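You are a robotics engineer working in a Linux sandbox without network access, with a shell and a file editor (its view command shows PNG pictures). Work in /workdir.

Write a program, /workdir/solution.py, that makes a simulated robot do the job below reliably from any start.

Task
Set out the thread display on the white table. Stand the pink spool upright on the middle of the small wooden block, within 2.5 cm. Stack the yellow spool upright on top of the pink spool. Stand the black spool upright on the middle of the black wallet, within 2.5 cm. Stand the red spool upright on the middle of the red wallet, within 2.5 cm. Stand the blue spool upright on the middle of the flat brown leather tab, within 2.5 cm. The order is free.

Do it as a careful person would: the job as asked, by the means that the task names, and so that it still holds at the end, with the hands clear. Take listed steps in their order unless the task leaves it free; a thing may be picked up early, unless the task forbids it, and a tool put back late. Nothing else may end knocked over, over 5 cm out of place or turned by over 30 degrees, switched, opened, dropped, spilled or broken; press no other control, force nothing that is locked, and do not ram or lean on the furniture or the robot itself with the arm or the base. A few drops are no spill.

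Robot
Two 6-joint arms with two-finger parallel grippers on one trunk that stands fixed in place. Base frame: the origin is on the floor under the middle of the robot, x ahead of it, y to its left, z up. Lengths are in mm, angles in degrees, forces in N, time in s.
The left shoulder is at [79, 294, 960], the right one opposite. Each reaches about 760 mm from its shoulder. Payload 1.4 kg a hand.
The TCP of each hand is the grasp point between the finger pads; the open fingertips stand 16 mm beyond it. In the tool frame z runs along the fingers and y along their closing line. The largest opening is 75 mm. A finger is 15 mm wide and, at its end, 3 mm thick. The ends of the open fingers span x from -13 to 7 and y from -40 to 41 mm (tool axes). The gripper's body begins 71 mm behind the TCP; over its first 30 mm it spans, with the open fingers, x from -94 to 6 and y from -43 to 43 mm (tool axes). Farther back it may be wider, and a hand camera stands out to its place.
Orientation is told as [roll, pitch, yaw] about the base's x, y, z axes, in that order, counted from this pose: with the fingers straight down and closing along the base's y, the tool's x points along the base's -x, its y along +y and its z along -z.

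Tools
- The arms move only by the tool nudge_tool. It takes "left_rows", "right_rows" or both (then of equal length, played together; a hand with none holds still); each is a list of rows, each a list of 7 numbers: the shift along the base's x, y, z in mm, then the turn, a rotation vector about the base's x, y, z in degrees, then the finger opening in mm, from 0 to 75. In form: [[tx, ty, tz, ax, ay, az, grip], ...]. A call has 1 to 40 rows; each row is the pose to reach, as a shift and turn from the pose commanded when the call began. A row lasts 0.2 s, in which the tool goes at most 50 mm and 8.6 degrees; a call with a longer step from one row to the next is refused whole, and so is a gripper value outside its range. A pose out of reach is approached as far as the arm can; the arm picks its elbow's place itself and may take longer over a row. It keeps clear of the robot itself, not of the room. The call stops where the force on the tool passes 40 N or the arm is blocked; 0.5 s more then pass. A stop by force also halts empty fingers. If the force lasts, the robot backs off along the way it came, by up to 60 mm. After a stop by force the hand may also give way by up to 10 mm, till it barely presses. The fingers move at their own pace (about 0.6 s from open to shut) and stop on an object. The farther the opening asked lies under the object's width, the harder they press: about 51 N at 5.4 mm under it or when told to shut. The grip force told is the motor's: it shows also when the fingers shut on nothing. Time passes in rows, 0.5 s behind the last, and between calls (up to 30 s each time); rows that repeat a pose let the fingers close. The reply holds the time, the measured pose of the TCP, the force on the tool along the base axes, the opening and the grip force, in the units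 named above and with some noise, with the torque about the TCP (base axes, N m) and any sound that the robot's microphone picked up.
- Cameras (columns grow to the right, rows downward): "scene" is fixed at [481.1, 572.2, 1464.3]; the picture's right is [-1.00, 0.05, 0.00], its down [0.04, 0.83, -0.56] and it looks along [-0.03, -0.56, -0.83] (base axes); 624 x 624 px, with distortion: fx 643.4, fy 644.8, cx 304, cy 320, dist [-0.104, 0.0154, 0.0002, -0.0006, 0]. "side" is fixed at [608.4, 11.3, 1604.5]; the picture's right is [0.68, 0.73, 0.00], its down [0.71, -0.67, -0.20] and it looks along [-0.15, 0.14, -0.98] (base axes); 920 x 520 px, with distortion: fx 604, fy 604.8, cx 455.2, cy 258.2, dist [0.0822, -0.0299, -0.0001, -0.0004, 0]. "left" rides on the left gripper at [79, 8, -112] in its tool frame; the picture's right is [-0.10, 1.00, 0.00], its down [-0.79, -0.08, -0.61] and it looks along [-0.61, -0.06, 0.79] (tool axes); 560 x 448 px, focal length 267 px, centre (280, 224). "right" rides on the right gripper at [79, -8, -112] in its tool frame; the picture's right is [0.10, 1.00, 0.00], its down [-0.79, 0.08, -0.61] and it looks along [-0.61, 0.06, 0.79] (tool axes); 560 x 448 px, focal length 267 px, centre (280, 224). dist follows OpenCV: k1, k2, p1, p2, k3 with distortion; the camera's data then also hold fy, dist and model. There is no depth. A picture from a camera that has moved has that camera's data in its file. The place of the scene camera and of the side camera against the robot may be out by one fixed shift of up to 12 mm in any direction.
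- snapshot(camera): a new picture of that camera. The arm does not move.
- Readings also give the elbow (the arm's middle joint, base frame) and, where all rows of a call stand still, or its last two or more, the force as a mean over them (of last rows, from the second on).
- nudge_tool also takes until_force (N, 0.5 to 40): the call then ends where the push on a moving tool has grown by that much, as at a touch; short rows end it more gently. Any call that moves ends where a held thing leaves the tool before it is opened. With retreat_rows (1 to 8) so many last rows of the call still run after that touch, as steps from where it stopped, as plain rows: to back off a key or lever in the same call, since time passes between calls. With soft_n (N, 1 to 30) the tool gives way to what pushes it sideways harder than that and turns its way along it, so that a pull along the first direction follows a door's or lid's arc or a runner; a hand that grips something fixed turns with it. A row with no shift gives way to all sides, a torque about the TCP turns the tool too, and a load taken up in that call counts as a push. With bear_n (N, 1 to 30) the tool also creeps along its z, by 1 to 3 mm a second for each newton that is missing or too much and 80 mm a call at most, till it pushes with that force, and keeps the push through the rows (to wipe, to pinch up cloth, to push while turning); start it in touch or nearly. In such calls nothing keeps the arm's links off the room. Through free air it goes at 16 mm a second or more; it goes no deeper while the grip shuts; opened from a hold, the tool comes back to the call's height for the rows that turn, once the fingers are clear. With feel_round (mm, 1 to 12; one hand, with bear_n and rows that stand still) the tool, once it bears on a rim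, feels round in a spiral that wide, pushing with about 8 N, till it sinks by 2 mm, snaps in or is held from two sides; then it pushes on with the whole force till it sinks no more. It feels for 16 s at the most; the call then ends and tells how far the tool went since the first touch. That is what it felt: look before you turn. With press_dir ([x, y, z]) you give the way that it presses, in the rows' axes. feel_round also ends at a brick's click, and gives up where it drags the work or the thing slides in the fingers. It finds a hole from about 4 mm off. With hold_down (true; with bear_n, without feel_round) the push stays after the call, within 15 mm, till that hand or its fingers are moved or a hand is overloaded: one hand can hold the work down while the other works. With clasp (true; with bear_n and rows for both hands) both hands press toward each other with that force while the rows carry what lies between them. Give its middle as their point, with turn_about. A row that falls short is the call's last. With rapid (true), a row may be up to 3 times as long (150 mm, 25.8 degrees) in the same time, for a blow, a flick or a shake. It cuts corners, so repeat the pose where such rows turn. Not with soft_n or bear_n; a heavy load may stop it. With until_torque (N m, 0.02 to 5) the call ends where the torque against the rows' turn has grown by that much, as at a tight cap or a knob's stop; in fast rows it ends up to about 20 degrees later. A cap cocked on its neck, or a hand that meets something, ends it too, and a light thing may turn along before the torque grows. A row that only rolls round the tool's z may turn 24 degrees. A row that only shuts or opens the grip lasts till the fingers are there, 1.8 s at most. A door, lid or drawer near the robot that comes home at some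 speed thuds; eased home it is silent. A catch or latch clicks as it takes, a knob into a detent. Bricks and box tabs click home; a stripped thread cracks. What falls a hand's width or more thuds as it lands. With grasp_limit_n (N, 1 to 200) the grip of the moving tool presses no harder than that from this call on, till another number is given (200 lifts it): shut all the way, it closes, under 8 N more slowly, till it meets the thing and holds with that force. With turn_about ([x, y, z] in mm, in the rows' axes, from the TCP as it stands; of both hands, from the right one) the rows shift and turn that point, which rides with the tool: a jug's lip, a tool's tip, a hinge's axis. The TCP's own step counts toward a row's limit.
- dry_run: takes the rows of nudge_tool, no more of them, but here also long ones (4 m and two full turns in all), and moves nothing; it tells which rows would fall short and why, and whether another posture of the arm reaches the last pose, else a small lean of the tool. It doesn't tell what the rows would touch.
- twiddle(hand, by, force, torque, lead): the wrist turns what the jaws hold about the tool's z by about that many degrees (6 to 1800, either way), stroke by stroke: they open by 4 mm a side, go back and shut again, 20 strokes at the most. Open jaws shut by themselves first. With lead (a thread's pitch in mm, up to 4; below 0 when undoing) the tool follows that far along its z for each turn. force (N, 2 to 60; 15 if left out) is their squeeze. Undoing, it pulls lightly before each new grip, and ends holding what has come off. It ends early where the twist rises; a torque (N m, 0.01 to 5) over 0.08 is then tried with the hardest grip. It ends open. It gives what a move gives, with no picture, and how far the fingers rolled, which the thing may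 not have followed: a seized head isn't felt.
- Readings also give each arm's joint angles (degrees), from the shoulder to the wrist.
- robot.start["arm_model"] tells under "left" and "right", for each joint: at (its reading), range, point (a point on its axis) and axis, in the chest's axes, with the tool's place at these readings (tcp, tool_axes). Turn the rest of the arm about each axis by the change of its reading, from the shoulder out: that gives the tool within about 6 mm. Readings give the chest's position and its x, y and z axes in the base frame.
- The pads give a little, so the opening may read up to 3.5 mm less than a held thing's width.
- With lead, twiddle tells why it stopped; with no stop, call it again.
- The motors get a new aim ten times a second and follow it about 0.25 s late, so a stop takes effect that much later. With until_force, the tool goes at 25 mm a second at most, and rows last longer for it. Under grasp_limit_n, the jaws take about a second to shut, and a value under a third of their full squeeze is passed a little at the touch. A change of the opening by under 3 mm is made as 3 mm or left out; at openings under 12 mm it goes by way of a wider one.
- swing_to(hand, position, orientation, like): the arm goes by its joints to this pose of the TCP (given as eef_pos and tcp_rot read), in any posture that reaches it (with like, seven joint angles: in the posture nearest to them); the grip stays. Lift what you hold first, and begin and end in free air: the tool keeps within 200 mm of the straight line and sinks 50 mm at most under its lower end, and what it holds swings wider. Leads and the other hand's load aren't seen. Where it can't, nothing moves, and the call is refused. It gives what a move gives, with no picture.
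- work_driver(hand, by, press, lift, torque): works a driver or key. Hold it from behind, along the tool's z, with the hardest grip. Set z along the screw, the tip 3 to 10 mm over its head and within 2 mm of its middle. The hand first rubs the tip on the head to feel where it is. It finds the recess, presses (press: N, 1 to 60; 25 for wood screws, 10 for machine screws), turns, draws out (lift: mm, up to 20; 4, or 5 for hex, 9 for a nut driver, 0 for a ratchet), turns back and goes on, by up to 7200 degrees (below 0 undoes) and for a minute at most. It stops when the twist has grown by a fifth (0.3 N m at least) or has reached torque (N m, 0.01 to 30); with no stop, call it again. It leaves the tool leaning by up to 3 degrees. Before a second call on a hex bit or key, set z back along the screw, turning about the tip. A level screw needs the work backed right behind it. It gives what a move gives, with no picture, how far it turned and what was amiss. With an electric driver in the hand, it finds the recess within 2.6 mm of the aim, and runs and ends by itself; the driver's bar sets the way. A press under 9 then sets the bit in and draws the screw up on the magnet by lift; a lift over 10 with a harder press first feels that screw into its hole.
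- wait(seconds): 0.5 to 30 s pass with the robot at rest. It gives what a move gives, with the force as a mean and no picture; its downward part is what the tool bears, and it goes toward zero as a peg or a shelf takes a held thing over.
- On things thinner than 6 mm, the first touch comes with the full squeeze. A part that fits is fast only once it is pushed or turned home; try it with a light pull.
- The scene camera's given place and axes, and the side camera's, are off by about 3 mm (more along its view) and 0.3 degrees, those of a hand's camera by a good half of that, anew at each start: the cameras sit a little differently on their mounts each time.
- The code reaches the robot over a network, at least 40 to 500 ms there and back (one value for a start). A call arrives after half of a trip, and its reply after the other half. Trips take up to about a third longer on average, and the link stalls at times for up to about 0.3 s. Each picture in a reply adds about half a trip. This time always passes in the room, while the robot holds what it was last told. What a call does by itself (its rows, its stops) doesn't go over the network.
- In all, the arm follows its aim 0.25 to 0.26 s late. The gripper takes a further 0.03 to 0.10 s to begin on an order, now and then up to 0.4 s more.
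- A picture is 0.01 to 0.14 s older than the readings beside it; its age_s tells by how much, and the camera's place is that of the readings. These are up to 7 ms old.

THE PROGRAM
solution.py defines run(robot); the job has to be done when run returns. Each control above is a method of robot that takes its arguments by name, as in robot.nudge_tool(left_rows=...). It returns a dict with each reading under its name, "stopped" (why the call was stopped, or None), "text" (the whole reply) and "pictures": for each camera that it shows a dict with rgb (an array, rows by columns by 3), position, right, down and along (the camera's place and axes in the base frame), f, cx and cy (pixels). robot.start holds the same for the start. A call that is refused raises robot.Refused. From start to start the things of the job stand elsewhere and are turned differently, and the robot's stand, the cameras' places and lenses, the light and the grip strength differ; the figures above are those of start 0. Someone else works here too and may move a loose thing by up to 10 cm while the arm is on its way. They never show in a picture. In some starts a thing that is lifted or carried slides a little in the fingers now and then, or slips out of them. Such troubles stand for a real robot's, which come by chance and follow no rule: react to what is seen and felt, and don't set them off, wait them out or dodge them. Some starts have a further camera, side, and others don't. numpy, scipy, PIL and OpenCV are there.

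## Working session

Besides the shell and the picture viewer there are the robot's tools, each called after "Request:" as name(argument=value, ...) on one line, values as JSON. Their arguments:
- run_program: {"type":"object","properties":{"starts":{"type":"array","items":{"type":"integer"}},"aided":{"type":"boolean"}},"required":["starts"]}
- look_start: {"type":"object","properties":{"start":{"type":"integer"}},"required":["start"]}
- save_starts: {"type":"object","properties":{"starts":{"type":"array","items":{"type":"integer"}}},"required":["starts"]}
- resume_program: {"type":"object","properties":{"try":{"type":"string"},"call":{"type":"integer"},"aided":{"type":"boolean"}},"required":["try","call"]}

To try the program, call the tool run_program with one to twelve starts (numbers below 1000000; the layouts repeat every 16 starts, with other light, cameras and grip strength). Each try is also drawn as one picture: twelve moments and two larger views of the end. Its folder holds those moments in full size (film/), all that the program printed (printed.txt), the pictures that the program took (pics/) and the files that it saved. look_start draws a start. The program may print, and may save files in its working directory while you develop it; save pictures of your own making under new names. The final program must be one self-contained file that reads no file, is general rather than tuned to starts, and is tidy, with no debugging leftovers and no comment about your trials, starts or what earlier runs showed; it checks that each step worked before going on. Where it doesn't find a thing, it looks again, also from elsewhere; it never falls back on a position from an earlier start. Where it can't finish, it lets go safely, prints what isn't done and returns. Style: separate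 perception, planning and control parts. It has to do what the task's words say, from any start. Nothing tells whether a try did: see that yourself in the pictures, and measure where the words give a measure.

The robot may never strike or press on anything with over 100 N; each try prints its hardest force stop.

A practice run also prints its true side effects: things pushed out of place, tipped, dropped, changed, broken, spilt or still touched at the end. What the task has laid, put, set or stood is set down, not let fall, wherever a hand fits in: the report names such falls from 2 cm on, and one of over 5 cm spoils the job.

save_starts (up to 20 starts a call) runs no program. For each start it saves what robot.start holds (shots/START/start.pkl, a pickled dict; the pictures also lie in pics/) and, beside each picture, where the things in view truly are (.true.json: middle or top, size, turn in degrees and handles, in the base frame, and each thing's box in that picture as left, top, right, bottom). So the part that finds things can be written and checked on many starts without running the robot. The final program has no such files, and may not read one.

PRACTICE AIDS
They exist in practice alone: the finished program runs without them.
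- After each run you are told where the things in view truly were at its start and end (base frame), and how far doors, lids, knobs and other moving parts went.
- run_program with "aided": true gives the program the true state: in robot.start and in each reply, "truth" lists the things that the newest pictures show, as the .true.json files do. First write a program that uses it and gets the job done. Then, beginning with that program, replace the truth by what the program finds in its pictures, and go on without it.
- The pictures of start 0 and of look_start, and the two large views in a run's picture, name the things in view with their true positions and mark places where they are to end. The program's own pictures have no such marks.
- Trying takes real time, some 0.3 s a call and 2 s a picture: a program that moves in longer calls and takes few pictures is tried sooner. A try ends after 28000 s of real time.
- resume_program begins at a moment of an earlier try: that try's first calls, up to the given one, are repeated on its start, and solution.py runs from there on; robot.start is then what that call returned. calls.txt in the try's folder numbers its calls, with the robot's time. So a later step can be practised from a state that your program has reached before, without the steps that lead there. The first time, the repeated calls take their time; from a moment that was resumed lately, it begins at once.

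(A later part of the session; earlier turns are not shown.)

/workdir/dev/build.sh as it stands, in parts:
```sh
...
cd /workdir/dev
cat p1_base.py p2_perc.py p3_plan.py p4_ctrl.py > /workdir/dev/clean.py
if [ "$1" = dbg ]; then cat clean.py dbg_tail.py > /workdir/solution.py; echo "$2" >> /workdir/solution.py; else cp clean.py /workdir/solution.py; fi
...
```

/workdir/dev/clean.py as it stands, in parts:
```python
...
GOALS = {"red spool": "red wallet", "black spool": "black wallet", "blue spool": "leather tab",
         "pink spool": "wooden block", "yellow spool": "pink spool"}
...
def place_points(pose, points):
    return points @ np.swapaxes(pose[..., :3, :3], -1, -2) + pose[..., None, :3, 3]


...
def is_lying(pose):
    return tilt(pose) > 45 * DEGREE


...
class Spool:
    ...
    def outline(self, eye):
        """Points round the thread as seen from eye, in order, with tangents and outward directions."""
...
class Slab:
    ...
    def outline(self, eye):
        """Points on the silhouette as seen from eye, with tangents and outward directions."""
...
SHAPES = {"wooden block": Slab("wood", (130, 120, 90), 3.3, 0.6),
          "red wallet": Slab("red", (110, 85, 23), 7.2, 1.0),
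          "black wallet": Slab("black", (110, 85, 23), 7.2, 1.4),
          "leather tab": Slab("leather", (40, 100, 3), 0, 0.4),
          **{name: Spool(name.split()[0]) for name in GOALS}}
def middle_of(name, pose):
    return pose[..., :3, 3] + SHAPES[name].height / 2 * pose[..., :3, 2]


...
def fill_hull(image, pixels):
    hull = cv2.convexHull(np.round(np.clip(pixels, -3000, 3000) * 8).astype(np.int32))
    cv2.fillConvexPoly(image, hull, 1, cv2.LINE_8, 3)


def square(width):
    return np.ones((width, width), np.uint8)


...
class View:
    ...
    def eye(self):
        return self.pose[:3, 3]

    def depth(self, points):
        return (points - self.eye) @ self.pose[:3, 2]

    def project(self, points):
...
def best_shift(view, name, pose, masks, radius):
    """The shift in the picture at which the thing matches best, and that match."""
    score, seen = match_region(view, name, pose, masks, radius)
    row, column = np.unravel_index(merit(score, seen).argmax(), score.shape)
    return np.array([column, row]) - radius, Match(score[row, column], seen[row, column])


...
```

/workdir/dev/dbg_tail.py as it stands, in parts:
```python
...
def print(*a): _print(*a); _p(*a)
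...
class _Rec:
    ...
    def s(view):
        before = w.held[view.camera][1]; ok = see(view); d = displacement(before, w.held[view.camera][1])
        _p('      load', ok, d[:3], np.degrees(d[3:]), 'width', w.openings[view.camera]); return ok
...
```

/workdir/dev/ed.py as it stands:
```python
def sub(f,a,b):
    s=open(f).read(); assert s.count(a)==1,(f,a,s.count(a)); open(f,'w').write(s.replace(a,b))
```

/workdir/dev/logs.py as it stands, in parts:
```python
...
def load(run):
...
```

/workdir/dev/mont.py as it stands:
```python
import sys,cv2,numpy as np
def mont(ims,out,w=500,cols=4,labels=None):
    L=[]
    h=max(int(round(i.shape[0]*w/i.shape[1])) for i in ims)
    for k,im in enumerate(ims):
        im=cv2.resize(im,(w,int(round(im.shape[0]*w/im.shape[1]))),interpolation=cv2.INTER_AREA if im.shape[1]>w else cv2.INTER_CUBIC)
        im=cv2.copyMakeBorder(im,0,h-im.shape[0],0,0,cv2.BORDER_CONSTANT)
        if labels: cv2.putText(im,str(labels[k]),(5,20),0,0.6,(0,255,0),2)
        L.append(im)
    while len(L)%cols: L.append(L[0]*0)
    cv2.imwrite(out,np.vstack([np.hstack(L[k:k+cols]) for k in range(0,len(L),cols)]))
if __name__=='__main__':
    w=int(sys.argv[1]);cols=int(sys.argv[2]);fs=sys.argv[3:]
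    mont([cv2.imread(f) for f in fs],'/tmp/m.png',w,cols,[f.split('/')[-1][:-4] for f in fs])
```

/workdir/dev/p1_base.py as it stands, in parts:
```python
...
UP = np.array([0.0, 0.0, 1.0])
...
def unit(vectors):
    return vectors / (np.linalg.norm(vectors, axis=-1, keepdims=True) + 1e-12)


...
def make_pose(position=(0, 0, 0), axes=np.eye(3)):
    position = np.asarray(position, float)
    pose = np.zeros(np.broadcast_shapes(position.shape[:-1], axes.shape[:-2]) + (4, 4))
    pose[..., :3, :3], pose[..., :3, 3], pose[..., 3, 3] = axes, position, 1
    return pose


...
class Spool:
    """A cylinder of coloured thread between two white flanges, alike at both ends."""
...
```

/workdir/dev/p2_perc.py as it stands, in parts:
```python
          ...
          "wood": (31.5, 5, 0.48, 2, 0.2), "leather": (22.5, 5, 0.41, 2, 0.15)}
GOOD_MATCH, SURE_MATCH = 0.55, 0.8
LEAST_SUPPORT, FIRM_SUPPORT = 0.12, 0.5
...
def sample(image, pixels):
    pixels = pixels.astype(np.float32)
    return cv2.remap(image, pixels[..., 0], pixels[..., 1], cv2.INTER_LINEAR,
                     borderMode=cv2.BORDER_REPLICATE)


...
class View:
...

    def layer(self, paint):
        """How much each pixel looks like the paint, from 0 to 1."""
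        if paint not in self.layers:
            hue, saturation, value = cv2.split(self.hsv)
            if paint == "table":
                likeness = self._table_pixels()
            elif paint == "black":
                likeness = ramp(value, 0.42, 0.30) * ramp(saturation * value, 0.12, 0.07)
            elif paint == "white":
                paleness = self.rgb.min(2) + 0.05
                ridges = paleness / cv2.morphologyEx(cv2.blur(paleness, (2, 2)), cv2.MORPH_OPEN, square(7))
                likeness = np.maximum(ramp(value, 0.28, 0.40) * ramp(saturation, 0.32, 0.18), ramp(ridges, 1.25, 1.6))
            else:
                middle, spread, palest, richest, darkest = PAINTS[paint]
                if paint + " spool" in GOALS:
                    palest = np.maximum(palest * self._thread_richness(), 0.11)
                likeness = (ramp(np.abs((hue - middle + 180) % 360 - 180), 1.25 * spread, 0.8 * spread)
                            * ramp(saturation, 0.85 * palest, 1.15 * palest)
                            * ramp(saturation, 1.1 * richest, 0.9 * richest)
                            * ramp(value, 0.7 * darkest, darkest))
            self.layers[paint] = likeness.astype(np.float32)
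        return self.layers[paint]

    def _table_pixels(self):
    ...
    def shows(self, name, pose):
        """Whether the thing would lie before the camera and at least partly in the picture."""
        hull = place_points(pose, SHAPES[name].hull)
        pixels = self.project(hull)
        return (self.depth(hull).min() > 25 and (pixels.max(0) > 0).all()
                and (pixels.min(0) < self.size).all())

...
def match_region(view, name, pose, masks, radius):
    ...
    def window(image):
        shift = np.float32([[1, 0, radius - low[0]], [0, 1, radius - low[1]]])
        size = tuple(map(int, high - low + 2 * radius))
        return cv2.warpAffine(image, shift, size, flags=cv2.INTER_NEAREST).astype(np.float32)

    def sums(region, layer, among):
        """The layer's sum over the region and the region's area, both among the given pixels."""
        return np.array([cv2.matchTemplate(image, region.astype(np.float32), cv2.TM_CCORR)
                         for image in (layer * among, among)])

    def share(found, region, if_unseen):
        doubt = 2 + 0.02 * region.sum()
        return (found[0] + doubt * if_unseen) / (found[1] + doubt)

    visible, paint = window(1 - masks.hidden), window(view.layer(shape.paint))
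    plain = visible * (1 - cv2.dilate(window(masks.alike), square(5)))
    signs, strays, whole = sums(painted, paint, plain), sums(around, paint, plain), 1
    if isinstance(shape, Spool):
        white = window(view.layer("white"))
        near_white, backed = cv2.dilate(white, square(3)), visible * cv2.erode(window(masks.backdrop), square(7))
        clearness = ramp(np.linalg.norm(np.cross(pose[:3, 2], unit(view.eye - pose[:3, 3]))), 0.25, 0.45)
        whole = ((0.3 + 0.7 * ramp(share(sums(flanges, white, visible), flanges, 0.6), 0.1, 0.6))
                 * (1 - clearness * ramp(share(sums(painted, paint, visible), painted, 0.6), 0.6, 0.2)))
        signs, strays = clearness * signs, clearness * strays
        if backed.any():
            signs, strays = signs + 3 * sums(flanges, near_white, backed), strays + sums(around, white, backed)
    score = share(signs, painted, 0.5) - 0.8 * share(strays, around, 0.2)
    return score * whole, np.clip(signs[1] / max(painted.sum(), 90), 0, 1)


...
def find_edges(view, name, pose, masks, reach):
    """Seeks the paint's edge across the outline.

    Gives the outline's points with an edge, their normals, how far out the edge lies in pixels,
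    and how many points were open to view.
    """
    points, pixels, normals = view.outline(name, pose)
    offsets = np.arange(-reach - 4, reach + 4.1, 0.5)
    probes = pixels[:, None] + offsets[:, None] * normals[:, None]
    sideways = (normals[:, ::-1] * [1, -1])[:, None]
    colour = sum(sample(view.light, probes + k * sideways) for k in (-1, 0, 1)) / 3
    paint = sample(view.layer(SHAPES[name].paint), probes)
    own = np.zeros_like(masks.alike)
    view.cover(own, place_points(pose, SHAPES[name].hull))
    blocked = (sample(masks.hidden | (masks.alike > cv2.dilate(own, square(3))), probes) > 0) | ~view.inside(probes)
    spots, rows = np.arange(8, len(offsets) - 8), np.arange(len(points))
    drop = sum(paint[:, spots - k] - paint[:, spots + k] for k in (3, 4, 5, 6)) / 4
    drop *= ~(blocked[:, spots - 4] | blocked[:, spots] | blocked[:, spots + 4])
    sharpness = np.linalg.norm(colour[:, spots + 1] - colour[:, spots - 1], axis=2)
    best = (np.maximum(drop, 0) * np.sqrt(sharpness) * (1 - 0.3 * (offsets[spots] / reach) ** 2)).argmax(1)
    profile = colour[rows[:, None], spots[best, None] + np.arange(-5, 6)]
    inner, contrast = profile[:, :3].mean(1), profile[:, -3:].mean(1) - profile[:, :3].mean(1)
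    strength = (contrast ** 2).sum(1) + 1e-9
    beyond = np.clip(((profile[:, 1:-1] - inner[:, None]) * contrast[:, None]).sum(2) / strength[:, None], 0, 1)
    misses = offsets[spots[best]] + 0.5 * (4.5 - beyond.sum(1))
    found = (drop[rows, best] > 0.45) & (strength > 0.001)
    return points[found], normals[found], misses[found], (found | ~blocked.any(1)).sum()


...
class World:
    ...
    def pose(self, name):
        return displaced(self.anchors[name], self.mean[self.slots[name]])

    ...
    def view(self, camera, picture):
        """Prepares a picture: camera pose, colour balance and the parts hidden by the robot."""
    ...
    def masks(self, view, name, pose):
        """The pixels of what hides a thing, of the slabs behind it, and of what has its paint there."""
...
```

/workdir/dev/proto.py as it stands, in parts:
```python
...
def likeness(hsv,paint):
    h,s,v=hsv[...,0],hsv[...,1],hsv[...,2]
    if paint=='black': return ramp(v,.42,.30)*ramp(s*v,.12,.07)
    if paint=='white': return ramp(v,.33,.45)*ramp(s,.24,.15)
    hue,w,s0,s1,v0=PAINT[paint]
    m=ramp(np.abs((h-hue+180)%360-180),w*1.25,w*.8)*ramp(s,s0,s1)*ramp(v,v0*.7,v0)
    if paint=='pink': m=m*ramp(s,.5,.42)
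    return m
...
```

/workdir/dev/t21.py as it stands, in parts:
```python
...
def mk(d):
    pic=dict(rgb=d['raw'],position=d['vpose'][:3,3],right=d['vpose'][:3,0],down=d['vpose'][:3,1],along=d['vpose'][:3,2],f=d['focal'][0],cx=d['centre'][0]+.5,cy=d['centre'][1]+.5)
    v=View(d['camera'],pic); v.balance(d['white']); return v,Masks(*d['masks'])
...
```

View /tmp/m.png

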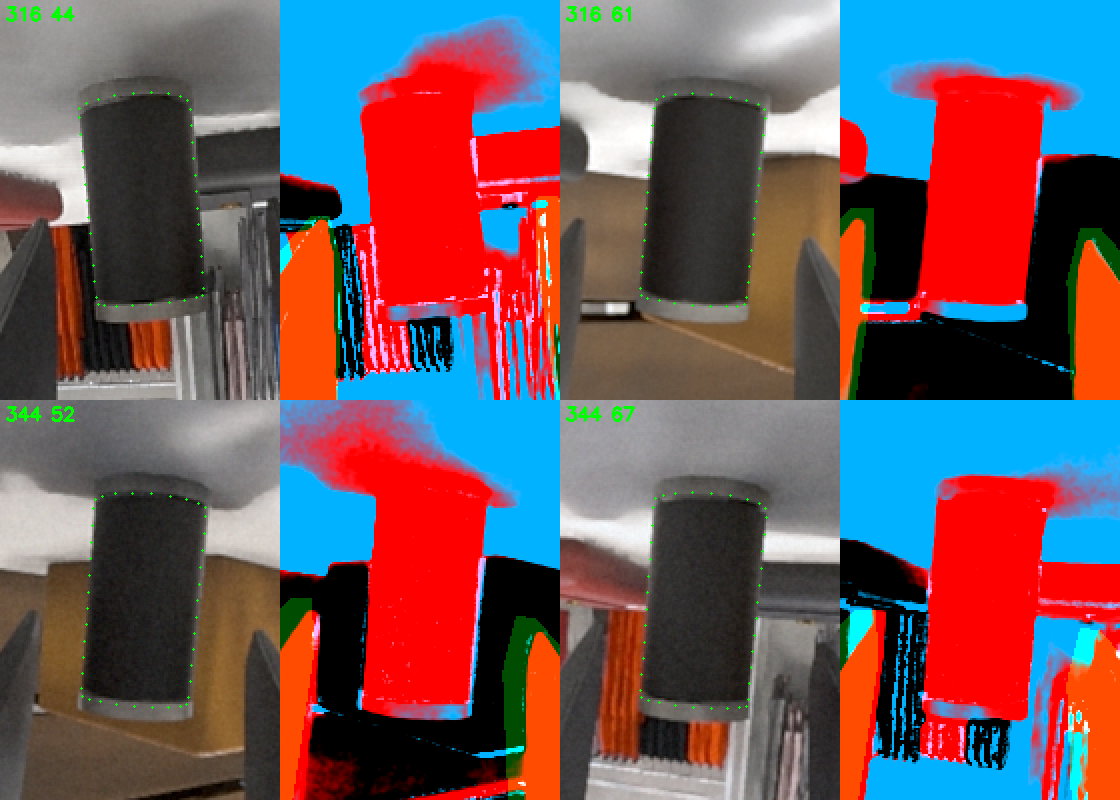

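```bash
cd /workdir/dev && export OMP_NUM_THREADS=1 && (time python3 t20.py 014_start0 014_start10 014_start11 014_start2 014_start25 014_start28 014_start29 014_start31 015_start32 015_start33 015_start34 015_start35 015_start36 015_start37 015_start38 015_start39 015_start40 015_start45 015_start46 015_start47 022_start77 022_start79 022_start80 022_start93 ) > /tmp/t20.out 2>&1; cat /tmp/t20.out
```

```text
Still running in the background as job /tmp/bash_jobs.1000/0ed1a288395a (pid 9213).
```

```bash
cd /workdir/dev && cat p3_plan.py
```

```text
# ==================================================================================================
# Planning
# ==================================================================================================

OPEN = 60.0
POOR_PLAN, NO_PLAN = 8.0, 60.0

# The tool is to be at pose(name) @ on_spool.
Pick = namedtuple("Pick", "cost name side on_spool")
# The spool is to be at pose(base) @ on_base; the table is the base None.
Place = namedtuple("Place", "cost base on_base")


def tool_axes(pitch, yaw):
    return about(2, yaw) @ about(1, -pitch) @ FINGERS_DOWN


def lookout_pose(side, x, y, z, pitch, yaw):
    """The pose that these numbers, with angles in degrees, give the left hand; the right one mirrors it."""
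    way = 1 if side == "left" else -1
    return make_pose([x, way * y, z], tool_axes(pitch * DEGREE, way * yaw * DEGREE))


def upright_grasp(pitch):
    """The tool's pose on an upright spool; the flatter the hand, the higher it takes hold."""
    return make_pose([-1.5, 0, np.interp(pitch / DEGREE, [40, 63], [38, 45])], tool_axes(pitch, 0))


def lying_grasp(pitch):
    """The tool's pose on a lying spool, high enough to keep the fingertips off the table."""
    return make_pose([-7 * np.sign(pitch), 0, np.interp(pitch / DEGREE, [-70, -44], [32, 44])], tool_axes(pitch, 0))


def lattice(box, spacing):
    """Points spread over the surface of a body given by its eight corners."""
    points = box.reshape(2, 2, 2, 3)
    for axis in range(3):
        first, last = np.take(points, [0], axis), np.take(points, [-1], axis)
        count = int(np.linalg.norm(last - first, axis=-1).max() / spacing) + 2
        shares = np.linspace(0, 1, count).reshape([-1 if k == axis else 1 for k in range(4)])
        points = first + shares * (last - first)
    surface = np.ones(points.shape[:3], bool)
    surface[1:-1, 1:-1, 1:-1] = False
    return points[surface]


def hand_points(side, opening):
    return np.vstack([lattice(part, 17) for part in hand_parts(side, opening)])


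def pressure(values, free_at, full_at):
    """A cost that grows from 0 to 1 between the two values."""
    return ramp(values, free_at, full_at) ** 2


def count_near(tools, poses, reach, lever):
    """How many of the poses lie within reach of each tool pose, counting a turn at that lever."""
    return sum(np.linalg.norm(displacement(tools, pose) * np.repeat([1, lever], 3), axis=-1) < reach for pose in poses)


class Planner:
    """Chooses moves, grasps and routes for the world as it is believed to be.

    A grasp is told by its pitch: how far the fingers point ahead of straight down when the spool is
    upright. A lying spool that cannot be stood up from where it is gets laid in a better place first.
    """

    MOST_TRIES = 10
    PITCHES = np.radians([14, 22, 30, 38, 45, 50, 54, 57, 60, 63])
    PITCHES_IF_LYING = np.radians([50, 54, 58, -40, -44, -70, -82])
    YAWS = np.radians(np.arange(-120, 121, 8))
    LOOKOUTS = [(300, 250, 260, 34, -30), (290, 130, 260, 30, -10), (280, 380, 260, 30, -45)]
    CLOSER_LOOKOUTS = [(400, 150, 300, 14, -5), (400, 330, 300, 20, -55)]

    def __init__(self, world):
        self.world, self.fallen, self.tries = world, set(), {name: [] for name in GOALS}

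    # ---- what is left to do

    def is_in_place(self, name, pose):
        """Whether the spool, at this pose, is over the middle of its goal."""
        goal = GOALS[name]
        offset = pose[:3, 3] - top_of(goal, self.world.pose(goal))
        return np.linalg.norm(offset[:2]) < (STACK_RADIUS if goal in GOALS else GOAL_RADIUS) and abs(offset[2]) < 8

    def is_done(self, name):
        """Whether the spool stands on its goal; one that fell there has yet to be set down."""
        return (name in self.world.anchors and name not in self.fallen and self.destination(name) is not None
                and not is_lying(self.world.pose(name)) and self.is_in_place(name, self.world.pose(name)))

    def undone(self):
        return [name for name in GOALS if not self.is_done(name)]

    def destination(self, name):
        """The thing that the spool can go onto now, or None if it has to wait on the table."""
        goal = GOALS[name]
        return goal if goal in self.world.anchors and (goal not in GOALS or self.is_done(goal)) else None

    def _bears_another(self, name):
        top = top_of(name, self.world.pose(name))
        return any(other != name and np.linalg.norm(pose[:3, 3] - top) < 20 and pose[2, 3] > Spool.height / 2 + 15
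                   for other, pose in self.world.poses().items() if other in GOALS)

    def _is_better_off_elsewhere(self, name):
        """Whether the spool lies, stands high up, or could reach its goal with a grasp that has no room here."""
        pose, goal = self.world.pose(name), self.destination(name)
        if is_lying(pose) or pose[2, 3] > Spool.height / 2:
            return True
        return goal is not None and any(
            self.place(side, name, np.linalg.inv(upright_grasp(pitch)), goal).cost < NO_PLAN
            for side in SIDES for pitch in self.PITCHES)

    def next_pick(self):
        """The first easy move to a goal, else the best one, else a move to the table that helps on."""
        free = [name for name in self.undone() if name in self.world.anchors
                and len(self.tries[name]) < self.MOST_TRIES and not self._bears_another(name)]
        picks = []
        for name in sorted(free, key=lambda name: len(self.tries[name]) // 2):
            if self.destination(name):
                picks.append(self.pick(name, self.destination(name)))
                if picks[-1].cost < POOR_PLAN:
                    return picks[-1]
        if not any(pick.cost < NO_PLAN for pick in picks):
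            picks = [self.pick(name, None) for name in free if self._is_better_off_elsewhere(name)]
        return min((pick for pick in picks if pick.cost < NO_PLAN), default=None,
                   key=lambda pick: pick.cost + POOR_PLAN * len(self.tries[pick.name]))

    def note_try(self, pick):
        """Remembers a grasp, so that a further try at the same spot differs from it."""
        self.tries[pick.name].append(self.world.pose(pick.name) @ pick.on_spool)

    # ---- grasps and places

    def pick(self, name, base):
        """The best way to take a spool so that it can then be stood on the base."""
        pose, best = self.world.pose(name), Pick(np.inf, name, None, None)
        for side in SIDES:
            for pitch in self.PITCHES_IF_LYING if is_lying(pose) else self.PITCHES:
                frames, grasp = self._grasps(side, pose, pitch)
                costs = (self._cost(side, frames @ grasp, name) + pressure(abs(pitch - 0.6), 0, 0.6)
                         + 4 * count_near(frames @ grasp, self.tries[name], 25, 80))
                if costs.min() < min(best.cost, NO_PLAN):
                    cost = costs.min() + self.place(side, name, np.linalg.inv(grasp), base).cost
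                    if cost < best.cost:
                        best = Pick(cost, name, side, np.linalg.inv(pose) @ frames[costs.argmin()] @ grasp)
        return best

    def _grasps(self, side, pose, pitch):
        """The frames that fit the spool as it rests, and the tool's pose in any of them."""
        if is_lying(pose):
            ends = np.array([pose, pose @ Spool.END_FOR_END])
            axes, away = unit(ends[:, :3, 2] * [1, 1, 0]), np.tile(-np.sign(pitch) * UP, (2, 1))
            return make_pose(ends[:, :3, 3], np.stack([away, np.cross(axes, away), axes], -1)), lying_grasp(pitch)
        yaws = self.world.chains[side].bearing(pose[:3, 3]) + self.YAWS[5:-5]
        return make_pose(pose[:3, 3], about(2, yaws)), upright_grasp(pitch)

    def place(self, side, name, in_hand, base):
        """The best way to stand a spool, held like that, on the base; camera down, a hand serves only the table."""
        pitch = np.arcsin(-in_hand[0, 2])
        if pitch < -58 * DEGREE:
            return self._lay(side, name, in_hand)
        chain, base = self.world.chains[side], base if pitch > -20 * DEGREE else None
        spots, costs = self._spots_on(base, chain) if base else self._free_spots(name)
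        heading = np.arctan2(-in_hand[1, 0], in_hand[1, 1])
        leans = np.radians([0, 4, 8, 11] if base and base not in GOALS else [0])
        yaws = chain.bearing(spots)[:, None, None] + self.YAWS[:, None]
        axes = about(2, yaws.ravel()).reshape(*yaws.shape, 3, 3) @ about(1, -leans) @ about(2, -heading)
        poses = make_pose(spots[:, None, None] + np.outer(Spool.radius * np.sin(leans), UP), axes)
        costs = np.broadcast_to(costs[:, None, None] + (leans / (3 * DEGREE)) ** 2, poses.shape[:3]).ravel()
        poses = poses.reshape(-1, 4, 4)
        costs = costs + self._cost(side, poses @ np.linalg.inv(in_hand), name)
        frame = self.world.pose(base) if base else np.eye(4)
        return Place(costs.min(), base, np.linalg.inv(frame) @ poses[costs.argmin()])

    def _lay(self, side, name, in_hand):
        """The best way to lay a spool on a free spot, ready for a grasp that stands it up."""
        spots, costs = self._free_spots(name)
        yaws = self.world.chains[side].bearing(spots)[:, None] + self.YAWS[8:-8]
        poses = make_pose(np.repeat(spots, yaws.shape[1], 0), about(2, yaws.ravel())) @ Spool.LYING
        costs = (np.repeat(costs, yaws.shape[1]) + self._cost(side, poses @ np.linalg.inv(in_hand), name)
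                 + self._cost(side, poses @ lying_grasp(-40 * DEGREE), name) + POOR_PLAN)
        return Place(costs.min(), None, poses[costs.argmin()])

    def _spots_on(self, base, chain):
        """The middle of the base's top, and spots a little nearer to the arm, with their costs."""
        top = top_of(base, self.world.pose(base))
        short = np.array([0.0] if base in GOALS or SHAPES[base].size.min() < 10 else [0, 5, 9, 13, 16, 19])
        return top - np.outer(short, about(2, chain.bearing(top))[:, 0]), (short / 8) ** 3

    def _free_spots(self, name):
        """Spots on the table with the most room round them, with their costs."""
        spots = GRID[::6, ::6].reshape(-1, 3)
        spots = spots[spots[:, 0] > self.world.clutter.front_edge + 40]
        room = np.minimum(self.world.room(spots + UP, [name]), self.world.clutter.distance(spots))
        middle = np.mean([pose[:2, 3] for pose in self.world.poses().values()], axis=0)
        costs = (POOR_PLAN + 30 * pressure(room, 60, 20) + 2 * pressure(spots[:, 0], 500, 700)
                 + np.linalg.norm(spots[:, :2] - middle, axis=1) / 150)
        best = np.argsort(costs)[:16]
        return spots[best], costs[best]

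    # ---- reach and room

    def _forearm(self, side, joints):
        links = self.world.links(side, joints)
        return links[:, 2:] + np.linspace(0, 1, 8)[:, None] * (links[:, 1:2] - links[:, 2:])

    def _spine(self, side, joints):
        """Points along the forearm and through the hand to its camera."""
        hand = place_points(self.world.tool(side, joints), np.array([[-30, 0, -140], [0, 0, -50], [80, 0, -120]]))
        return np.hstack([self._forearm(side, joints), hand])

    def _room_between_arms(self, side, joints):
        other = self._spine(OTHER[side], self.world.joints[OTHER[side]][None])
        return np.linalg.norm(self._spine(side, joints)[:, :, None] - other, axis=-1).min((1, 2))

    def meets_other_arm(self, side, route):
        return self._room_between_arms(side, np.vstack(route)).min() < 170

    def _cost(self, side, tools, name):
        """How hard each tool pose is to reach, and how near things come to the hand and its camera's view."""
        world, chain = self.world, self.world.chains[side]
        joints, short = world.joints_for(side, tools)
        costs, reached = np.full(len(tools), np.inf), short < 0.5
        joints, tools = joints[reached], tools[reached]
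        hand = place_points(tools, hand_points(side, OPEN))
        sight = place_points(tools, np.outer(np.linspace(0.2, 1, 9), world.mounts[side][:3, 3]))
        forearm = self._forearm(side, joints)
        room = np.minimum(world.room(hand, [name]).min(-1), world.room(forearm, [name]).min(-1) - 35)
        slack = np.minimum(joints - chain.low, chain.high - joints)[:, [0, 1, 3, 4, 5]].min(-1)
        costs[reached] = (12 * pressure(joints[:, 2], 50 * DEGREE, chain.low[2]) + 4 * pressure(slack, 10 * DEGREE, 0)
                          + ((joints[:, 3] / 1.2) ** 2 + (joints[:, 5] / 1.6) ** 2)
                          + 8 * pressure(room, 24, 4) + NO_PLAN * ramp(room, 5, 0)
                          + 4 * pressure(hand[..., 2].min(-1), 22, 4) + NO_PLAN * ramp(hand[..., 2].min(-1), 4, 0)
                          + 8 * pressure(world.room(sight, [name]).min(-1), 20, 0)
                          + 22 * pressure(world.clutter.distance(hand).min(-1), 20, 0)
                          + 4 * pressure(self._room_between_arms(side, joints), 200, 100)
                          + 15 * count_near(tools, world.stops[side], 100, 200))
        return costs

    # ---- routes

    def lookout(self, side, variant=0):
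        """A pose from which the hand's camera sees the table; variant 0 keeps out of the fixed cameras' way."""
        if variant:
            return lookout_pose(side, *self.CLOSER_LOOKOUTS[-variant])
        return min((lookout_pose(side, *lookout) for lookout in self.LOOKOUTS),
                   key=lambda pose: self._things_hidden(side, pose))

    def route_aside(self, side):
        return self.route(side, lookout_pose(side, *self.LOOKOUTS[-1]))

    def _things_hidden(self, side, tool):
        world = self.world
        links = np.vstack([world.links(side, world.joints_for(side, tool, world.chains[side].zero)[0]), tool[:3, 3]])
        arm = np.linspace(links[:-1], links[1:], 10).reshape(-1, 1, 3)
        return sum(np.linalg.norm(arm - np.linspace(eye, middle_of(name, pose), 40), axis=-1).min() < 75
                   for eye in world.fixed_cameras.values() for name, pose in world.poses().items())

    def line(self, side, joints, end):
        """Postures that take the tool on a straight line from a posture to the end pose."""
        start = self.world.tool(side, joints)
        step = displacement(start, end)
        shares = np.linspace(0, 1, int(np.linalg.norm(step * [1, 1, 1, 300, 300, 300]) / 8) + 2)
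        return np.vstack([joints, self.world.joints_for(side, displaced(start, np.outer(shares[1:], step)), joints)[0]])

    def route(self, side, end):
        """Legs of postures to the end: straight up, across just high enough to clear everything, and down."""
        world, joints = self.world, self.world.joints[side]
        points = hand_points(side, world.openings[side])
        if side in world.held:
            points = np.vstack([points, place_points(world.held[side].in_hand, SHAPES[world.held[side].name].hull)])
        for level in np.arange(60, 340, 10):
            over_start, over_end = (raised(pose, max(0, level - pose[2, 3])) for pose in (world.tool(side), end))
            up = self.line(side, joints, over_start)
            down = self.line(side, world.joints_for(side, end, world.chains[side].zero)[0], over_end)[::-1]
            across = np.linspace(up[-1], down[0], 30)
            swept = place_points(world.tool(side, across), points)
            if (swept[..., 2].min() > Spool.height + 12 and world.room(swept, []).min() > 22
                    and world.room(self._forearm(side, across), []).min() > 45
                    and world.clutter.distance(swept).min() > 10):
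                break
        return [up, across, down]
```

```bash
cd /workdir/dev && export OMP_NUM_THREADS=1 && cat /tmp/t20.out && cat > t22.py <<'E'
from t21 import *
L=[d for f in sorted(glob.glob('/tmp/looks_*.pkl')) for d in pickle.load(open(f,'rb'))]
L=[d for d in L if d['off']<12 and not d['held'] and not is_lying(d['pose']) and d['pose'][2,3]<2]
for n in GOALS:
    for lo,hi in ((0,60),(60,100)):
        S=[]
        for d in L:
            if d['name']==n and lo<=d['h']<hi:
                v,m=mk(d); s=best_shift(v,n,d['pose'],m,1)[1]
                if s.seen>.15: S.append(s.score)
        print('%-13s h %3d-%3d n=%d'%(n,lo,hi,len(S)),' '.join('%d'%(100*x) for x in sorted(S)[:22]))
E
python3 t22.py
```

```text
[26, 29, 29, 38, 25, 25, 26, 25, 25, 26, 26, 24, 28, 24, 26, 28, 26, 25, 26, 25, 103, 8, 10, 39]

real	10m40.684s
user	20m44.472s
sys	0m3.851s
red spool     h   0- 60 n=32 72 74 81 83 86 86 87 88 89 89 89 90 90 90 90 90 91 91 91 91 92 92
red spool     h  60-100 n=26 87 90 92 92 92 92 93 93 93 93 93 94 94 94 94 94 94 94 95 95 95 96
black spool   h   0- 60 n=78 42 46 55 59 64 66 70 73 74 74 76 76 77 77 78 78 79 79 80 81 82 82
black spool   h  60-100 n=84 84 86 88 88 90 90 90 91 91 92 92 93 93 94 94 94 94 94 94 94 94 95
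blue spool    h   0- 60 n=26 88 89 92 92 92 92 92 93 93 94 94 94 94 94 94 94 94 94 94 95 95 95
blue spool    h  60-100 n=22 94 94 94 94 94 94 95 95 95 95 95 95 96 96 96 96 96 96 96 96 97 97
pink spool    h   0- 60 n=29 70 71 72 72 73 83 90 91 92 93 93 94 94 95 96 96 96 96 97 97 97 97
pink spool    h  60-100 n=29 72 72 73 74 74 76 95 95 95 96 96 97 97 97 97 97 98 98 98 98 98 98
yellow spool  h   0- 60 n=23 85 85 86 92 92 93 93 93 93 93 93 94 94 94 94 94 94 95 95 95 95 95
yellow spool  h  60-100 n=22 92 93 94 94 94 94 94 95 95 95 95 95 95 95 95 95 95 96 96 96 96 96
```

```bash
cd /workdir/dev && export OMP_NUM_THREADS=1 && cat > t23.py <<'E'
from t21 import *
L=[d for f in sorted(glob.glob('/tmp/looks_*.pkl')) for d in pickle.load(open(f,'rb'))]
L=[d for d in L if d['off']<12 and not d['held'] and not is_lying(d['pose']) and d['name']=='black spool']
seen={}
for d in sorted(L,key=lambda d:d['score'][0]):
    key=(d['run'],d['h']//30,d['pose'][2,3]>2)
    if key in seen or d['h']>100: continue
    seen[key]=1
    v,m=mk(d); p=d['pose']; body,pa=np.zeros((2,448,560),np.uint8)
    fill_hull(body,v.project(place_points(p,SHAPES['black spool'].hull))); cv2.fillPoly(pa,[np.round(v.outline('black spool',p)[1]*8).astype(np.int32)],1,cv2.LINE_8,3)
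    fl=cv2.erode(body,square(3))>cv2.dilate(pa,square(3)); th=cv2.erode(pa,square(5))>0; ok=m.hidden==0; val=v.hsv[...,2]
    if (fl&ok).sum()<20: continue
    print(d['run'][4:],d['k'],'h %d z %d depth %d eye %d score %.2f'%(d['h'],p[2,3],v.depth(middle_of('black spool',p)),v.eye[2],d['score'][0]),'thread',(100*np.percentile(val[th&ok],[10,50,90,98])).round().astype(int),'flange',(100*np.percentile(val[fl&ok],[10,50,90])).round().astype(int))
E
python3 t23.py; grep -c . ../runs/022_start77/trace.txt; cat ../runs/022_start77/printed.txt; cat ../runs/023_start77/printed.txt
```

```text
start316 44 h 42 z 0 depth 137 eye 37 score 0.43 thread [ 8 10 13 18] flange [20 28 37]
start344 52 h 42 z 0 depth 136 eye 32 score 0.46 thread [ 6  8 11 16] flange [17 22 36]
start77 43 h 43 z 0 depth 134 eye 25 score 0.56 thread [ 8 11 14 17] flange [21 33 42]
start25 64 h 50 z 22 depth 160 eye 64 score 0.56 thread [12 13 19 28] flange [11 24 50]
start0 42 h 43 z 0 depth 137 eye 30 score 0.65 thread [ 9 12 13 17] flange [26 36 41]
start80 20 h 46 z 0 depth 135 eye 25 score 0.70 thread [ 8 12 14 17] flange [29 38 44]
start29 133 h 45 z 0 depth 131 eye 24 score 0.74 thread [ 9 12 15 24] flange [25 37 48]
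start93 41 h 43 z 0 depth 135 eye 23 score 0.77 thread [ 9 13 16 19] flange [23 39 47]
start40 43 h 43 z 0 depth 135 eye 40 score 0.77 thread [ 9 11 13 18] flange [24 32 47]
start38 41 h 43 z 0 depth 137 eye 31 score 0.77 thread [12 15 18 23] flange [36 43 49]
start28 62 h 91 z 23 depth 132 eye 103 score 0.78 thread [11 16 20 27] flange [27 59 63]
start45 134 h 99 z 23 depth 120 eye 88 score 0.79 thread [14 16 20 28] flange [60 66 80]
start37 38 h 40 z 0 depth 140 eye 49 score 0.79 thread [13 15 20 23] flange [27 41 50]
start10 41 h 45 z 0 depth 135 eye 33 score 0.80 thread [ 8 11 13 16] flange [24 30 49]
start45 120 h 45 z 0 depth 134 eye 24 score 0.81 thread [11 14 16 20] flange [31 37 52]
start37 80 h 62 z 23 depth 160 eye 92 score 0.81 thread [10 13 17 22] flange [24 42 52]
start2 80 h 80 z 22 depth 141 eye 86 score 0.82 thread [10 13 16 20] flange [33 48 70]
start32 44 h 43 z 0 depth 136 eye 30 score 0.82 thread [12 16 21 25] flange [33 45 52]
start36 43 h 45 z 0 depth 137 eye 35 score 0.82 thread [ 7 10 12 16] flange [23 29 46]
start0 79 h 91 z 23 depth 127 eye 90 score 0.83 thread [ 9 13 16 20] flange [22 50 60]
start344 65 h 88 z 0 depth 130 eye 78 score 0.84 thread [ 9 12 17 25] flange [23 46 59]
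start344 87 h 98 z 21 depth 130 eye 112 score 0.85 thread [ 8 14 17 25] flange [44 52 60]
start28 42 h 50 z 0 depth 136 eye 38 score 0.85 thread [10 14 15 20] flange [26 32 52]
start79 58 h 96 z 22 depth 130 eye 92 score 0.86 thread [ 7 12 17 26] flange [41 59 67]
start316 77 h 96 z 22 depth 131 eye 107 score 0.87 thread [12 18 21 28] flange [41 63 71]
start40 62 h 92 z 22 depth 135 eye 113 score 0.87 thread [12 18 21 27] flange [33 62 70]
start316 39 h 88 z 0 depth 133 eye 84 score 0.87 thread [10 13 17 22] flange [26 51 57]
start11 57 h 80 z 23 depth 154 eye 129 score 0.88 thread [ 8 14 17 22] flange [36 54 64]
start77 40 h 89 z 0 depth 126 eye 70 score 0.88 thread [13 16 18 22] flange [30 58 69]
start11 41 h 39 z 0 depth 139 eye 62 score 0.88 thread [13 14 16 21] flange [38 47 58]
start31 59 h 95 z 22 depth 133 eye 110 score 0.88 thread [12 18 22 26] flange [34 71 89]
start45 118 h 89 z 0 depth 127 eye 70 score 0.89 thread [16 19 21 27] flange [42 64 84]
start34 56 h 97 z 23 depth 127 eye 108 score 0.89 thread [10 17 21 29] flange [74 81 89]
start38 61 h 95 z 22 depth 126 eye 106 score 0.89 thread [13 18 22 30] flange [59 67 84]
start35 39 h 41 z 0 depth 140 eye 52 score 0.89 thread [15 18 22 25] flange [38 47 62]
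start39 55 h 90 z 23 depth 141 eye 126 score 0.89 thread [10 18 22 28] flange [39 66 82]
start35 55 h 90 z 23 depth 145 eye 123 score 0.89 thread [ 8 15 18 23] flange [35 61 71]
start93 38 h 90 z 0 depth 126 eye 69 score 0.90 thread [14 16 19 21] flange [31 59 75]
start79 44 h 46 z 0 depth 135 eye 26 score 0.90 thread [11 15 17 21] flange [35 42 48]
start29 128 h 88 z 0 depth 127 eye 67 score 0.90 thread [15 18 19 23] flange [33 50 70]
start33 65 h 89 z 23 depth 151 eye 141 score 0.91 thread [10 16 20 24] flange [43 66 82]
start344 49 h 90 z 0 depth 130 eye 79 score 0.91 thread [ 9 12 17 24] flange [24 43 56]
start79 40 h 91 z 0 depth 125 eye 70 score 0.91 thread [15 18 20 25] flange [48 61 74]
start32 58 h 98 z 22 depth 124 eye 100 score 0.92 thread [14 18 21 25] flange [69 75 85]
start11 37 h 83 z 0 depth 146 eye 107 score 0.92 thread [12 15 17 21] flange [43 55 65]
start33 51 h 38 z 0 depth 140 eye 61 score 0.92 thread [10 12 15 21] flange [31 39 51]
start31 44 h 43 z 0 depth 137 eye 30 score 0.92 thread [13 18 20 26] flange [41 47 60]
start93 255 h 93 z 23 depth 122 eye 76 score 0.92 thread [12 16 20 26] flange [53 61 75]
start34 37 h 91 z 0 depth 131 eye 77 score 0.92 thread [19 24 26 32] flange [ 61  80 102]
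start47 41 h 44 z 0 depth 135 eye 31 score 0.92 thread [11 15 17 22] flange [38 44 58]
start39 41 h 40 z 0 depth 137 eye 51 score 0.92 thread [16 18 21 27] flange [42 57 61]
start2 45 h 41 z 0 depth 136 eye 36 score 0.93 thread [10 14 16 20] flange [33 44 50]
start40 40 h 89 z 0 depth 135 eye 85 score 0.93 thread [12 15 19 24] flange [31 46 57]
start47 58 h 95 z 22 depth 127 eye 102 score 0.93 thread [10 14 18 24] flange [59 69 80]
start39 39 h 88 z 0 depth 138 eye 99 score 0.93 thread [16 20 25 30] flange [57 78 85]
start10 63 h 95 z 22 depth 134 eye 108 score 0.94 thread [ 9 15 19 23] flange [43 59 65]
start25 43 h 44 z 0 depth 139 eye 34 score 0.94 thread [ 8 12 14 17] flange [26 33 46]
start46 41 h 40 z 0 depth 140 eye 62 score 0.94 thread [14 19 24 27] flange [53 63 73]
start32 40 h 89 z 0 depth 134 eye 76 score 0.95 thread [19 21 24 27] flange [54 75 89]
start36 41 h 89 z 0 depth 131 eye 79 score 0.95 thread [11 14 19 25] flange [32 56 77]
start34 42 h 43 z 0 depth 136 eye 30 score 0.95 thread [15 19 20 25] flange [47 54 64]
start47 39 h 90 z 0 depth 129 eye 77 score 0.95 thread [18 21 23 28] flange [59 73 89]
start77 659 h 96 z 0 depth 136 eye 101 score 0.95 thread [14 19 24 33] flange [41 65 75]
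start80 10 h 89 z 0 depth 130 eye 69 score 0.95 thread [13 15 19 24] flange [42 59 73]
start33 46 h 84 z 0 depth 144 eye 108 score 0.95 thread [12 14 19 24] flange [37 59 67]
start10 38 h 91 z 0 depth 133 eye 79 score 0.95 thread [18 21 24 31] flange [56 71 91]
start46 55 h 91 z 22 depth 150 eye 141 score 0.96 thread [ 9 15 19 22] flange [45 69 79]
start31 38 h 88 z 0 depth 129 eye 75 score 0.96 thread [18 21 23 27] flange [55 68 85]
start38 37 h 90 z 0 depth 128 eye 78 score 0.96 thread [15 18 20 27] flange [44 61 72]
start28 37 h 91 z 0 depth 130 eye 79 score 0.96 thread [14 19 23 31] flange [36 63 74]
start25 41 h 88 z 0 depth 132 eye 78 score 0.96 thread [14 18 22 30] flange [39 63 73]
start93 182 h 84 z 0 depth 147 eye 107 score 0.96 thread [13 15 17 21] flange [45 54 68]
start0 40 h 87 z 0 depth 133 eye 75 score 0.96 thread [14 16 19 24] flange [40 56 71]
start2 41 h 87 z 0 depth 131 eye 82 score 0.97 thread [15 17 19 24] flange [47 67 80]
start46 38 h 83 z 0 depth 146 eye 106 score 0.97 thread [14 17 19 24] flange [54 66 79]
start37 35 h 87 z 0 depth 141 eye 97 score 0.97 thread [13 15 19 23] flange [38 51 67]
start35 36 h 88 z 0 depth 139 eye 98 score 0.98 thread [14 17 20 24] flange [39 59 71]
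492
Taking the red spool with the right hand.
Setting the red spool on the red wallet.
Taking the black spool with the left hand.
Setting the black spool on the black wallet.
Setback: the black wallet is not where it was.
Setting the black spool on the table.
Taking the black spool with the left hand.
Setting the black spool on the table.
Taking the black spool with the left hand.
Setting the black spool on the table.
Taking the black spool with the right hand.
Setting the black spool on the table.
Taking the black spool with the right hand.
Setting the black spool on the table.
Taking the black spool with the right hand.
Setting the black spool on the table.
Taking the black spool with the right hand.
Setting the black spool on the table.
Taking the black spool with the right hand.
Setting the black spool on the table.
Taking the black spool with the left hand.
Setting the black spool on the table.
Taking the black spool with the right hand.
Setting the black spool on the table.
Taking the black spool with the left hand.
Setting the black spool on the table.
Taking the black spool with the right hand.
Setting the black spool on the table.
Taking the black spool with the right hand.
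Setting the black spool on the table.
Taking the black spool with the left hand.
Setting the black spool on the table.
Taking the black spool with the right hand.
Setting the black spool on the table.
Taking the black spool with the left hand.
Setting the black spool on the table.
Taking the black spool with the right hand.
Setting the black spool on the table.
Taking the black spool with the right hand.
Setting the black spool on the table.
Taking the black spool with the right hand.
Setting the black spool on the table.
Taking the black spool with the right hand.
Setting the black spool on the table.
Taking the black spool with the right hand.
Setting the black spool on the table.
Taking the black spool with the right hand.
Setting the black spool on the table.
Not done: the black spool does not stand on the black wallet.
cpu 249 calls 693
Taking the red spool with the right hand.
Setting the red spool on the red wallet.
Taking the blue spool with the right hand.
Setting the blue spool on the leather tab.
Taking the pink spool with the left hand.
Setting the pink spool on the wooden block.
Taking the yellow spool with the left hand.
Setting the yellow spool on the pink spool.
Taking the black spool with the left hand.
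Setting the black spool on the black wallet.
All five spools stand in their places.
```

```bash
cd /workdir/dev && export OMP_NUM_THREADS=1 && python3 - <<'E'
from ed import sub
f='p2_perc.py'
sub(f,'''    def layer(self, paint):
        """How much each pixel looks like the paint, from 0 to 1."""
        if paint not in self.layers:
            hue, saturation, value = cv2.split(self.hsv)
''','''    def light_on(self, name, pose):
        """The share of the usual light that a black spool gets in a hand's shadow, told by its thread."""
        axis = place_points(pose, np.outer(np.linspace(0.2, 0.8, 9), Spool.height * UP))
        if name != "black spool" or self.depth(axis).max() > SHADOW_RANGE:
            return 1
        thread = np.percentile(sample(self.hsv, self.project(axis)[None])[..., 2], 30)
        return np.clip(np.round(float(thread) / BLACK_THREAD, 1), 0.5, 1)

    def layer(self, paint, light=1):
        """How much each pixel looks like the paint under that share of the usual light, from 0 to 1."""
        if (paint, light) not in self.layers:
            hue, saturation, value = cv2.split(self.hsv * np.float32([1, 1, 1 / light]))
''')
sub(f,'''            self.layers[paint] = likeness.astype(np.float32)
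        return self.layers[paint]
''','''            self.layers[paint, light] = likeness.astype(np.float32)
        return self.layers[paint, light]
''')
sub(f,'''GOOD_MATCH, SURE_MATCH''','''BLACK_THREAD, SHADOW_RANGE = 0.15, 200.0
GOOD_MATCH, SURE_MATCH''')
sub(f,'''    visible, paint = window(1 - masks.hidden), window(view.layer(shape.paint))
''','''    light = view.light_on(name, pose)
    visible, paint = window(1 - masks.hidden), window(view.layer(shape.paint, light))
''')
sub(f,'''        white = window(view.layer("white"))
''','''        white, dim_white = window(view.layer("white")), window(view.layer("white", light))
''')
sub(f,'share(sums(flanges, white, visible), flanges, 0.6)','share(sums(flanges, dim_white, visible), flanges, 0.6)')
sub(f,'paint = sample(view.layer(SHAPES[name].paint), probes)','paint = sample(view.layer(SHAPES[name].paint, view.light_on(name, pose)), probes)')
E
cat p1_base.py p2_perc.py p3_plan.py p4_ctrl.py > cand.py
cat > t24.py <<'E'
from t21 import *
L=[d for f in sorted(glob.glob('/tmp/looks_*.pkl')) for d in pickle.load(open(f,'rb'))]
n='black spool'
L=[d for d in L if d['off']<12 and not d['held'] and not is_lying(d['pose']) and d['name']==n and not ('start77' in d['run'] and d['k']>100)]
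rng=np.random.default_rng(0)
for tag,test in (('table, closest',lambda d:d['pose'][2,3]<2 and d['h']<60),('table, above',lambda d:d['pose'][2,3]<2 and d['h']>=60),('on wallet',lambda d:d['pose'][2,3]>2)):
    S,N,N2,E=[],[],[],[]
    for d in filter(test,L):
        v,m=mk(d); s=best_shift(v,n,d['pose'],m,1)[1]
        if s.seen>.15: S.append(s.score); E.append(len(find_edges(v,n,d['pose'],m,3)[0]))
        side=unit(v.pose[:3,0]*[1,1,0]); ahead=np.cross(UP,side)
        for out,offs in ((N,[(a,b) for a in(-60,-45,-30,30,45,60) for b in (-30,0,30)]),(N2,[(-12,0),(12,0)])):
            for a,b in offs:
                p=make_pose(a*side+b*ahead)@d['pose']
                if v.shows(n,p):
                    s=best_shift(v,n,p,m,1)[1]
                    if s.seen>.15: out.append(s.score)
    f=lambda X:' '.join('%d'%(100*x) for x in X)
    print('%-15s true n=%d lowest: %s | edges %.1f\n   wrong by 3-7 cm n=%d highest: %s\n   wrong by 12 mm highest: %s'%(tag,len(S),f(sorted(S)[:14]),np.mean(E),len(N),f(sorted(N)[::-1][:10]),f(sorted(N2)[::-1][:10])))
E
(echo OLD; SRC=keep/clean_v1.py python3 t24.py) > /tmp/a.txt 2>&1 & (echo NEW; SRC=cand.py python3 t24.py) > /tmp/b.txt 2>&1; wait; cat /tmp/a.txt /tmp/b.txt; SRC=cand.py python3 t21.py 028_start316 028_start344 >/dev/null
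```

```text
OLD
table, closest  true n=48 lowest: 42 46 55 59 64 66 70 73 74 76 76 77 77 78 | edges 32.9
   wrong by 3-7 cm n=855 highest: 59 54 51 43 38 37 35 32 29 23
   wrong by 12 mm highest: 59 55 54 53 51 50 48 48 47 45
table, above    true n=81 lowest: 84 86 88 88 88 89 90 90 90 91 91 92 92 92 | edges 32.9
   wrong by 3-7 cm n=1445 highest: 33 33 25 23 22 15 13 11 9 8
   wrong by 12 mm highest: 45 45 45 45 43 42 40 40 40 40
on wallet       true n=24 lowest: 55 78 78 81 82 83 84 86 86 86 86 87 88 88 | edges 28.1
   wrong by 3-7 cm n=432 highest: 3 2 2 2 1 1 1 1 1 1
   wrong by 12 mm highest: 34 33 33 33 33 32 32 32 31 31
NEW
table, closest  true n=48 lowest: 77 78 78 79 79 80 80 80 81 83 83 84 85 85 | edges 37.5
   wrong by 3-7 cm n=855 highest: 59 54 51 43 38 37 35 32 29 23
   wrong by 12 mm highest: 59 57 55 50 49 46 46 45 41 41
table, above    true n=81 lowest: 88 88 88 89 90 90 90 91 92 92 92 92 92 92 | edges 33.1
   wrong by 3-7 cm n=1445 highest: 33 31 29 27 23 15 15 13 11 9
   wrong by 12 mm highest: 45 45 45 45 44 43 40 40 40 40
on wallet       true n=24 lowest: 60 78 78 81 83 83 84 86 86 86 86 88 88 88 | edges 28.9
   wrong by 3-7 cm n=432 highest: 3 2 2 2 1 1 1 1 1 1
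   wrong by 12 mm highest: 34 33 33 33 33 32 32 32 31 31
```

```bash
cd /workdir/dev && export OMP_NUM_THREADS=1 && R="028_start316 028_start344 014_start0 014_start10 014_start11 014_start2 014_start25 014_start28 014_start31 015_start32 015_start36 015_start37 015_start40 015_start46"; for s in keep/clean_v1.py cand.py; do echo == $s; STOP=90 SRC=/workdir/dev/$s python3 passive.py $R 2>&1 | grep -v '^reds\|^blus\|^pins\|^yels'; done
```

```text
== keep/clean_v1.py
028_start316 44 doubt blas [42.7 61.3]
028_start316 48 survey 11.8s missing ['blas'] off {}
028_start316 84 doubt blus [  0. 100.]
014_start10 70 doubt blus [  0. 100.]
blas last look: err xyz, height, tilt, true tilt: -0 2 1 0 0 0 | 4 1 0 4 1 2 | 4 1 -0 2 5 6 | 2 0 0 0 2 0 | -3 2 1 0 2 1 | 2 -2 0 2 5 7 | 10 5 1 2 1 7 | 1 2 1 0 2 1 | -3 -1 0 0 0 2 | 6 1 0 2 4 3 | 1 3 0 2 4 4 | 7 1 0 2 5 6 | 5 1 -0 0 1 1 | -1 1 0 2 0 2  mean [2.4 1.3 0.3 1.3 2.3 3. ]
== cand.py
028_start344 6 survey 3.3s missing [] off {'blaw': array([ 8.,  0., -1.])}
028_start344 10 doubt reds [ -0. 100.]
028_start344 56 survey 8.2s missing ['blas'] off {}
014_start10 70 doubt blus [  0. 100.]
028_start316 84 doubt blus [  0. 100.]
blas last look: err xyz, height, tilt, true tilt: -0 2 1 0 1 0 | 5 1 -0 4 2 2 | 5 2 0 2 7 6 | 3 1 -0 0 2 0 | -3 2 1 0 2 1 | 4 -2 0 2 9 7 | 14 2 -2 2 6 7 | 1 2 1 0 2 1 | -3 -1 0 0 0 2 | 6 1 0 2 4 3 | 2 3 0 2 4 4 | 8 1 0 2 6 6 | 5 2 -1 0 0 1 | -1 1 0 2 0 2  mean [3.2 1.2 0.1 1.3 3.2 3. ]
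```

```bash
cd /workdir/dev && export OMP_NUM_THREADS=1 && (V=1 STOP=70 SRC=/workdir/dev/keep/clean_v1.py python3 -u passive.py 014_start25 | grep "blas" > /tmp/a.txt) & cd /workdir/dev && export OMP_NUM_THREADS=1 && V=1 STOP=70 SRC=/workdir/dev/cand.py python3 -u passive.py 014_start25 | grep "blas" > /tmp/b.txt; wait; cat /tmp/a.txt; echo; cat /tmp/b.txt; K=$(grep -o '^[0-9]*' /tmp/b.txt | tr '\n' ',' ); echo $K; DRAW=$K W=700 C=2 SRC=/workdir/dev/cand.py python3 -u passive.py 014_start25 > /dev/null
```

```text
49 blas err [-3.4  1.7  0.7] height 38 tilt 0.5 true 0 match 0.83/0.53
52 blas err [-0.4  1.3  1.3] height 10 tilt 0.7 true 1 match 0.86/0.79
56 blas err [ 0.6 -0.4  0.9] height 0 tilt 1.1 true 1 match 0.87/0.86
60 blas err [9.7 4.8 0.7] height 2 tilt 1.3 true 7 match 0.78/0.73
blas last look: err xyz, height, tilt, true tilt: 10 5 1 2 1 7  mean [9.7 4.8 0.7 1.5 1.3 7. ]

49 blas err [-3.1  1.9  0.5] height 38 tilt 0.7 true 0 match 0.83/0.53
52 blas err [-0.1  1.5  1.1] height 10 tilt 1.6 true 1 match 0.86/0.79
56 blas err [ 0.9 -0.2  0.8] height 0 tilt 0.4 true 1 match 0.87/0.86
60 blas err [13.8  2.3 -1.8] height 2 tilt 5.8 true 7 match 0.75/0.76
blas last look: err xyz, height, tilt, true tilt: 14 2 -2 2 6 7  mean [13.8  2.3 -1.8  1.5  5.8  7. ]
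49,52,56,60,
```

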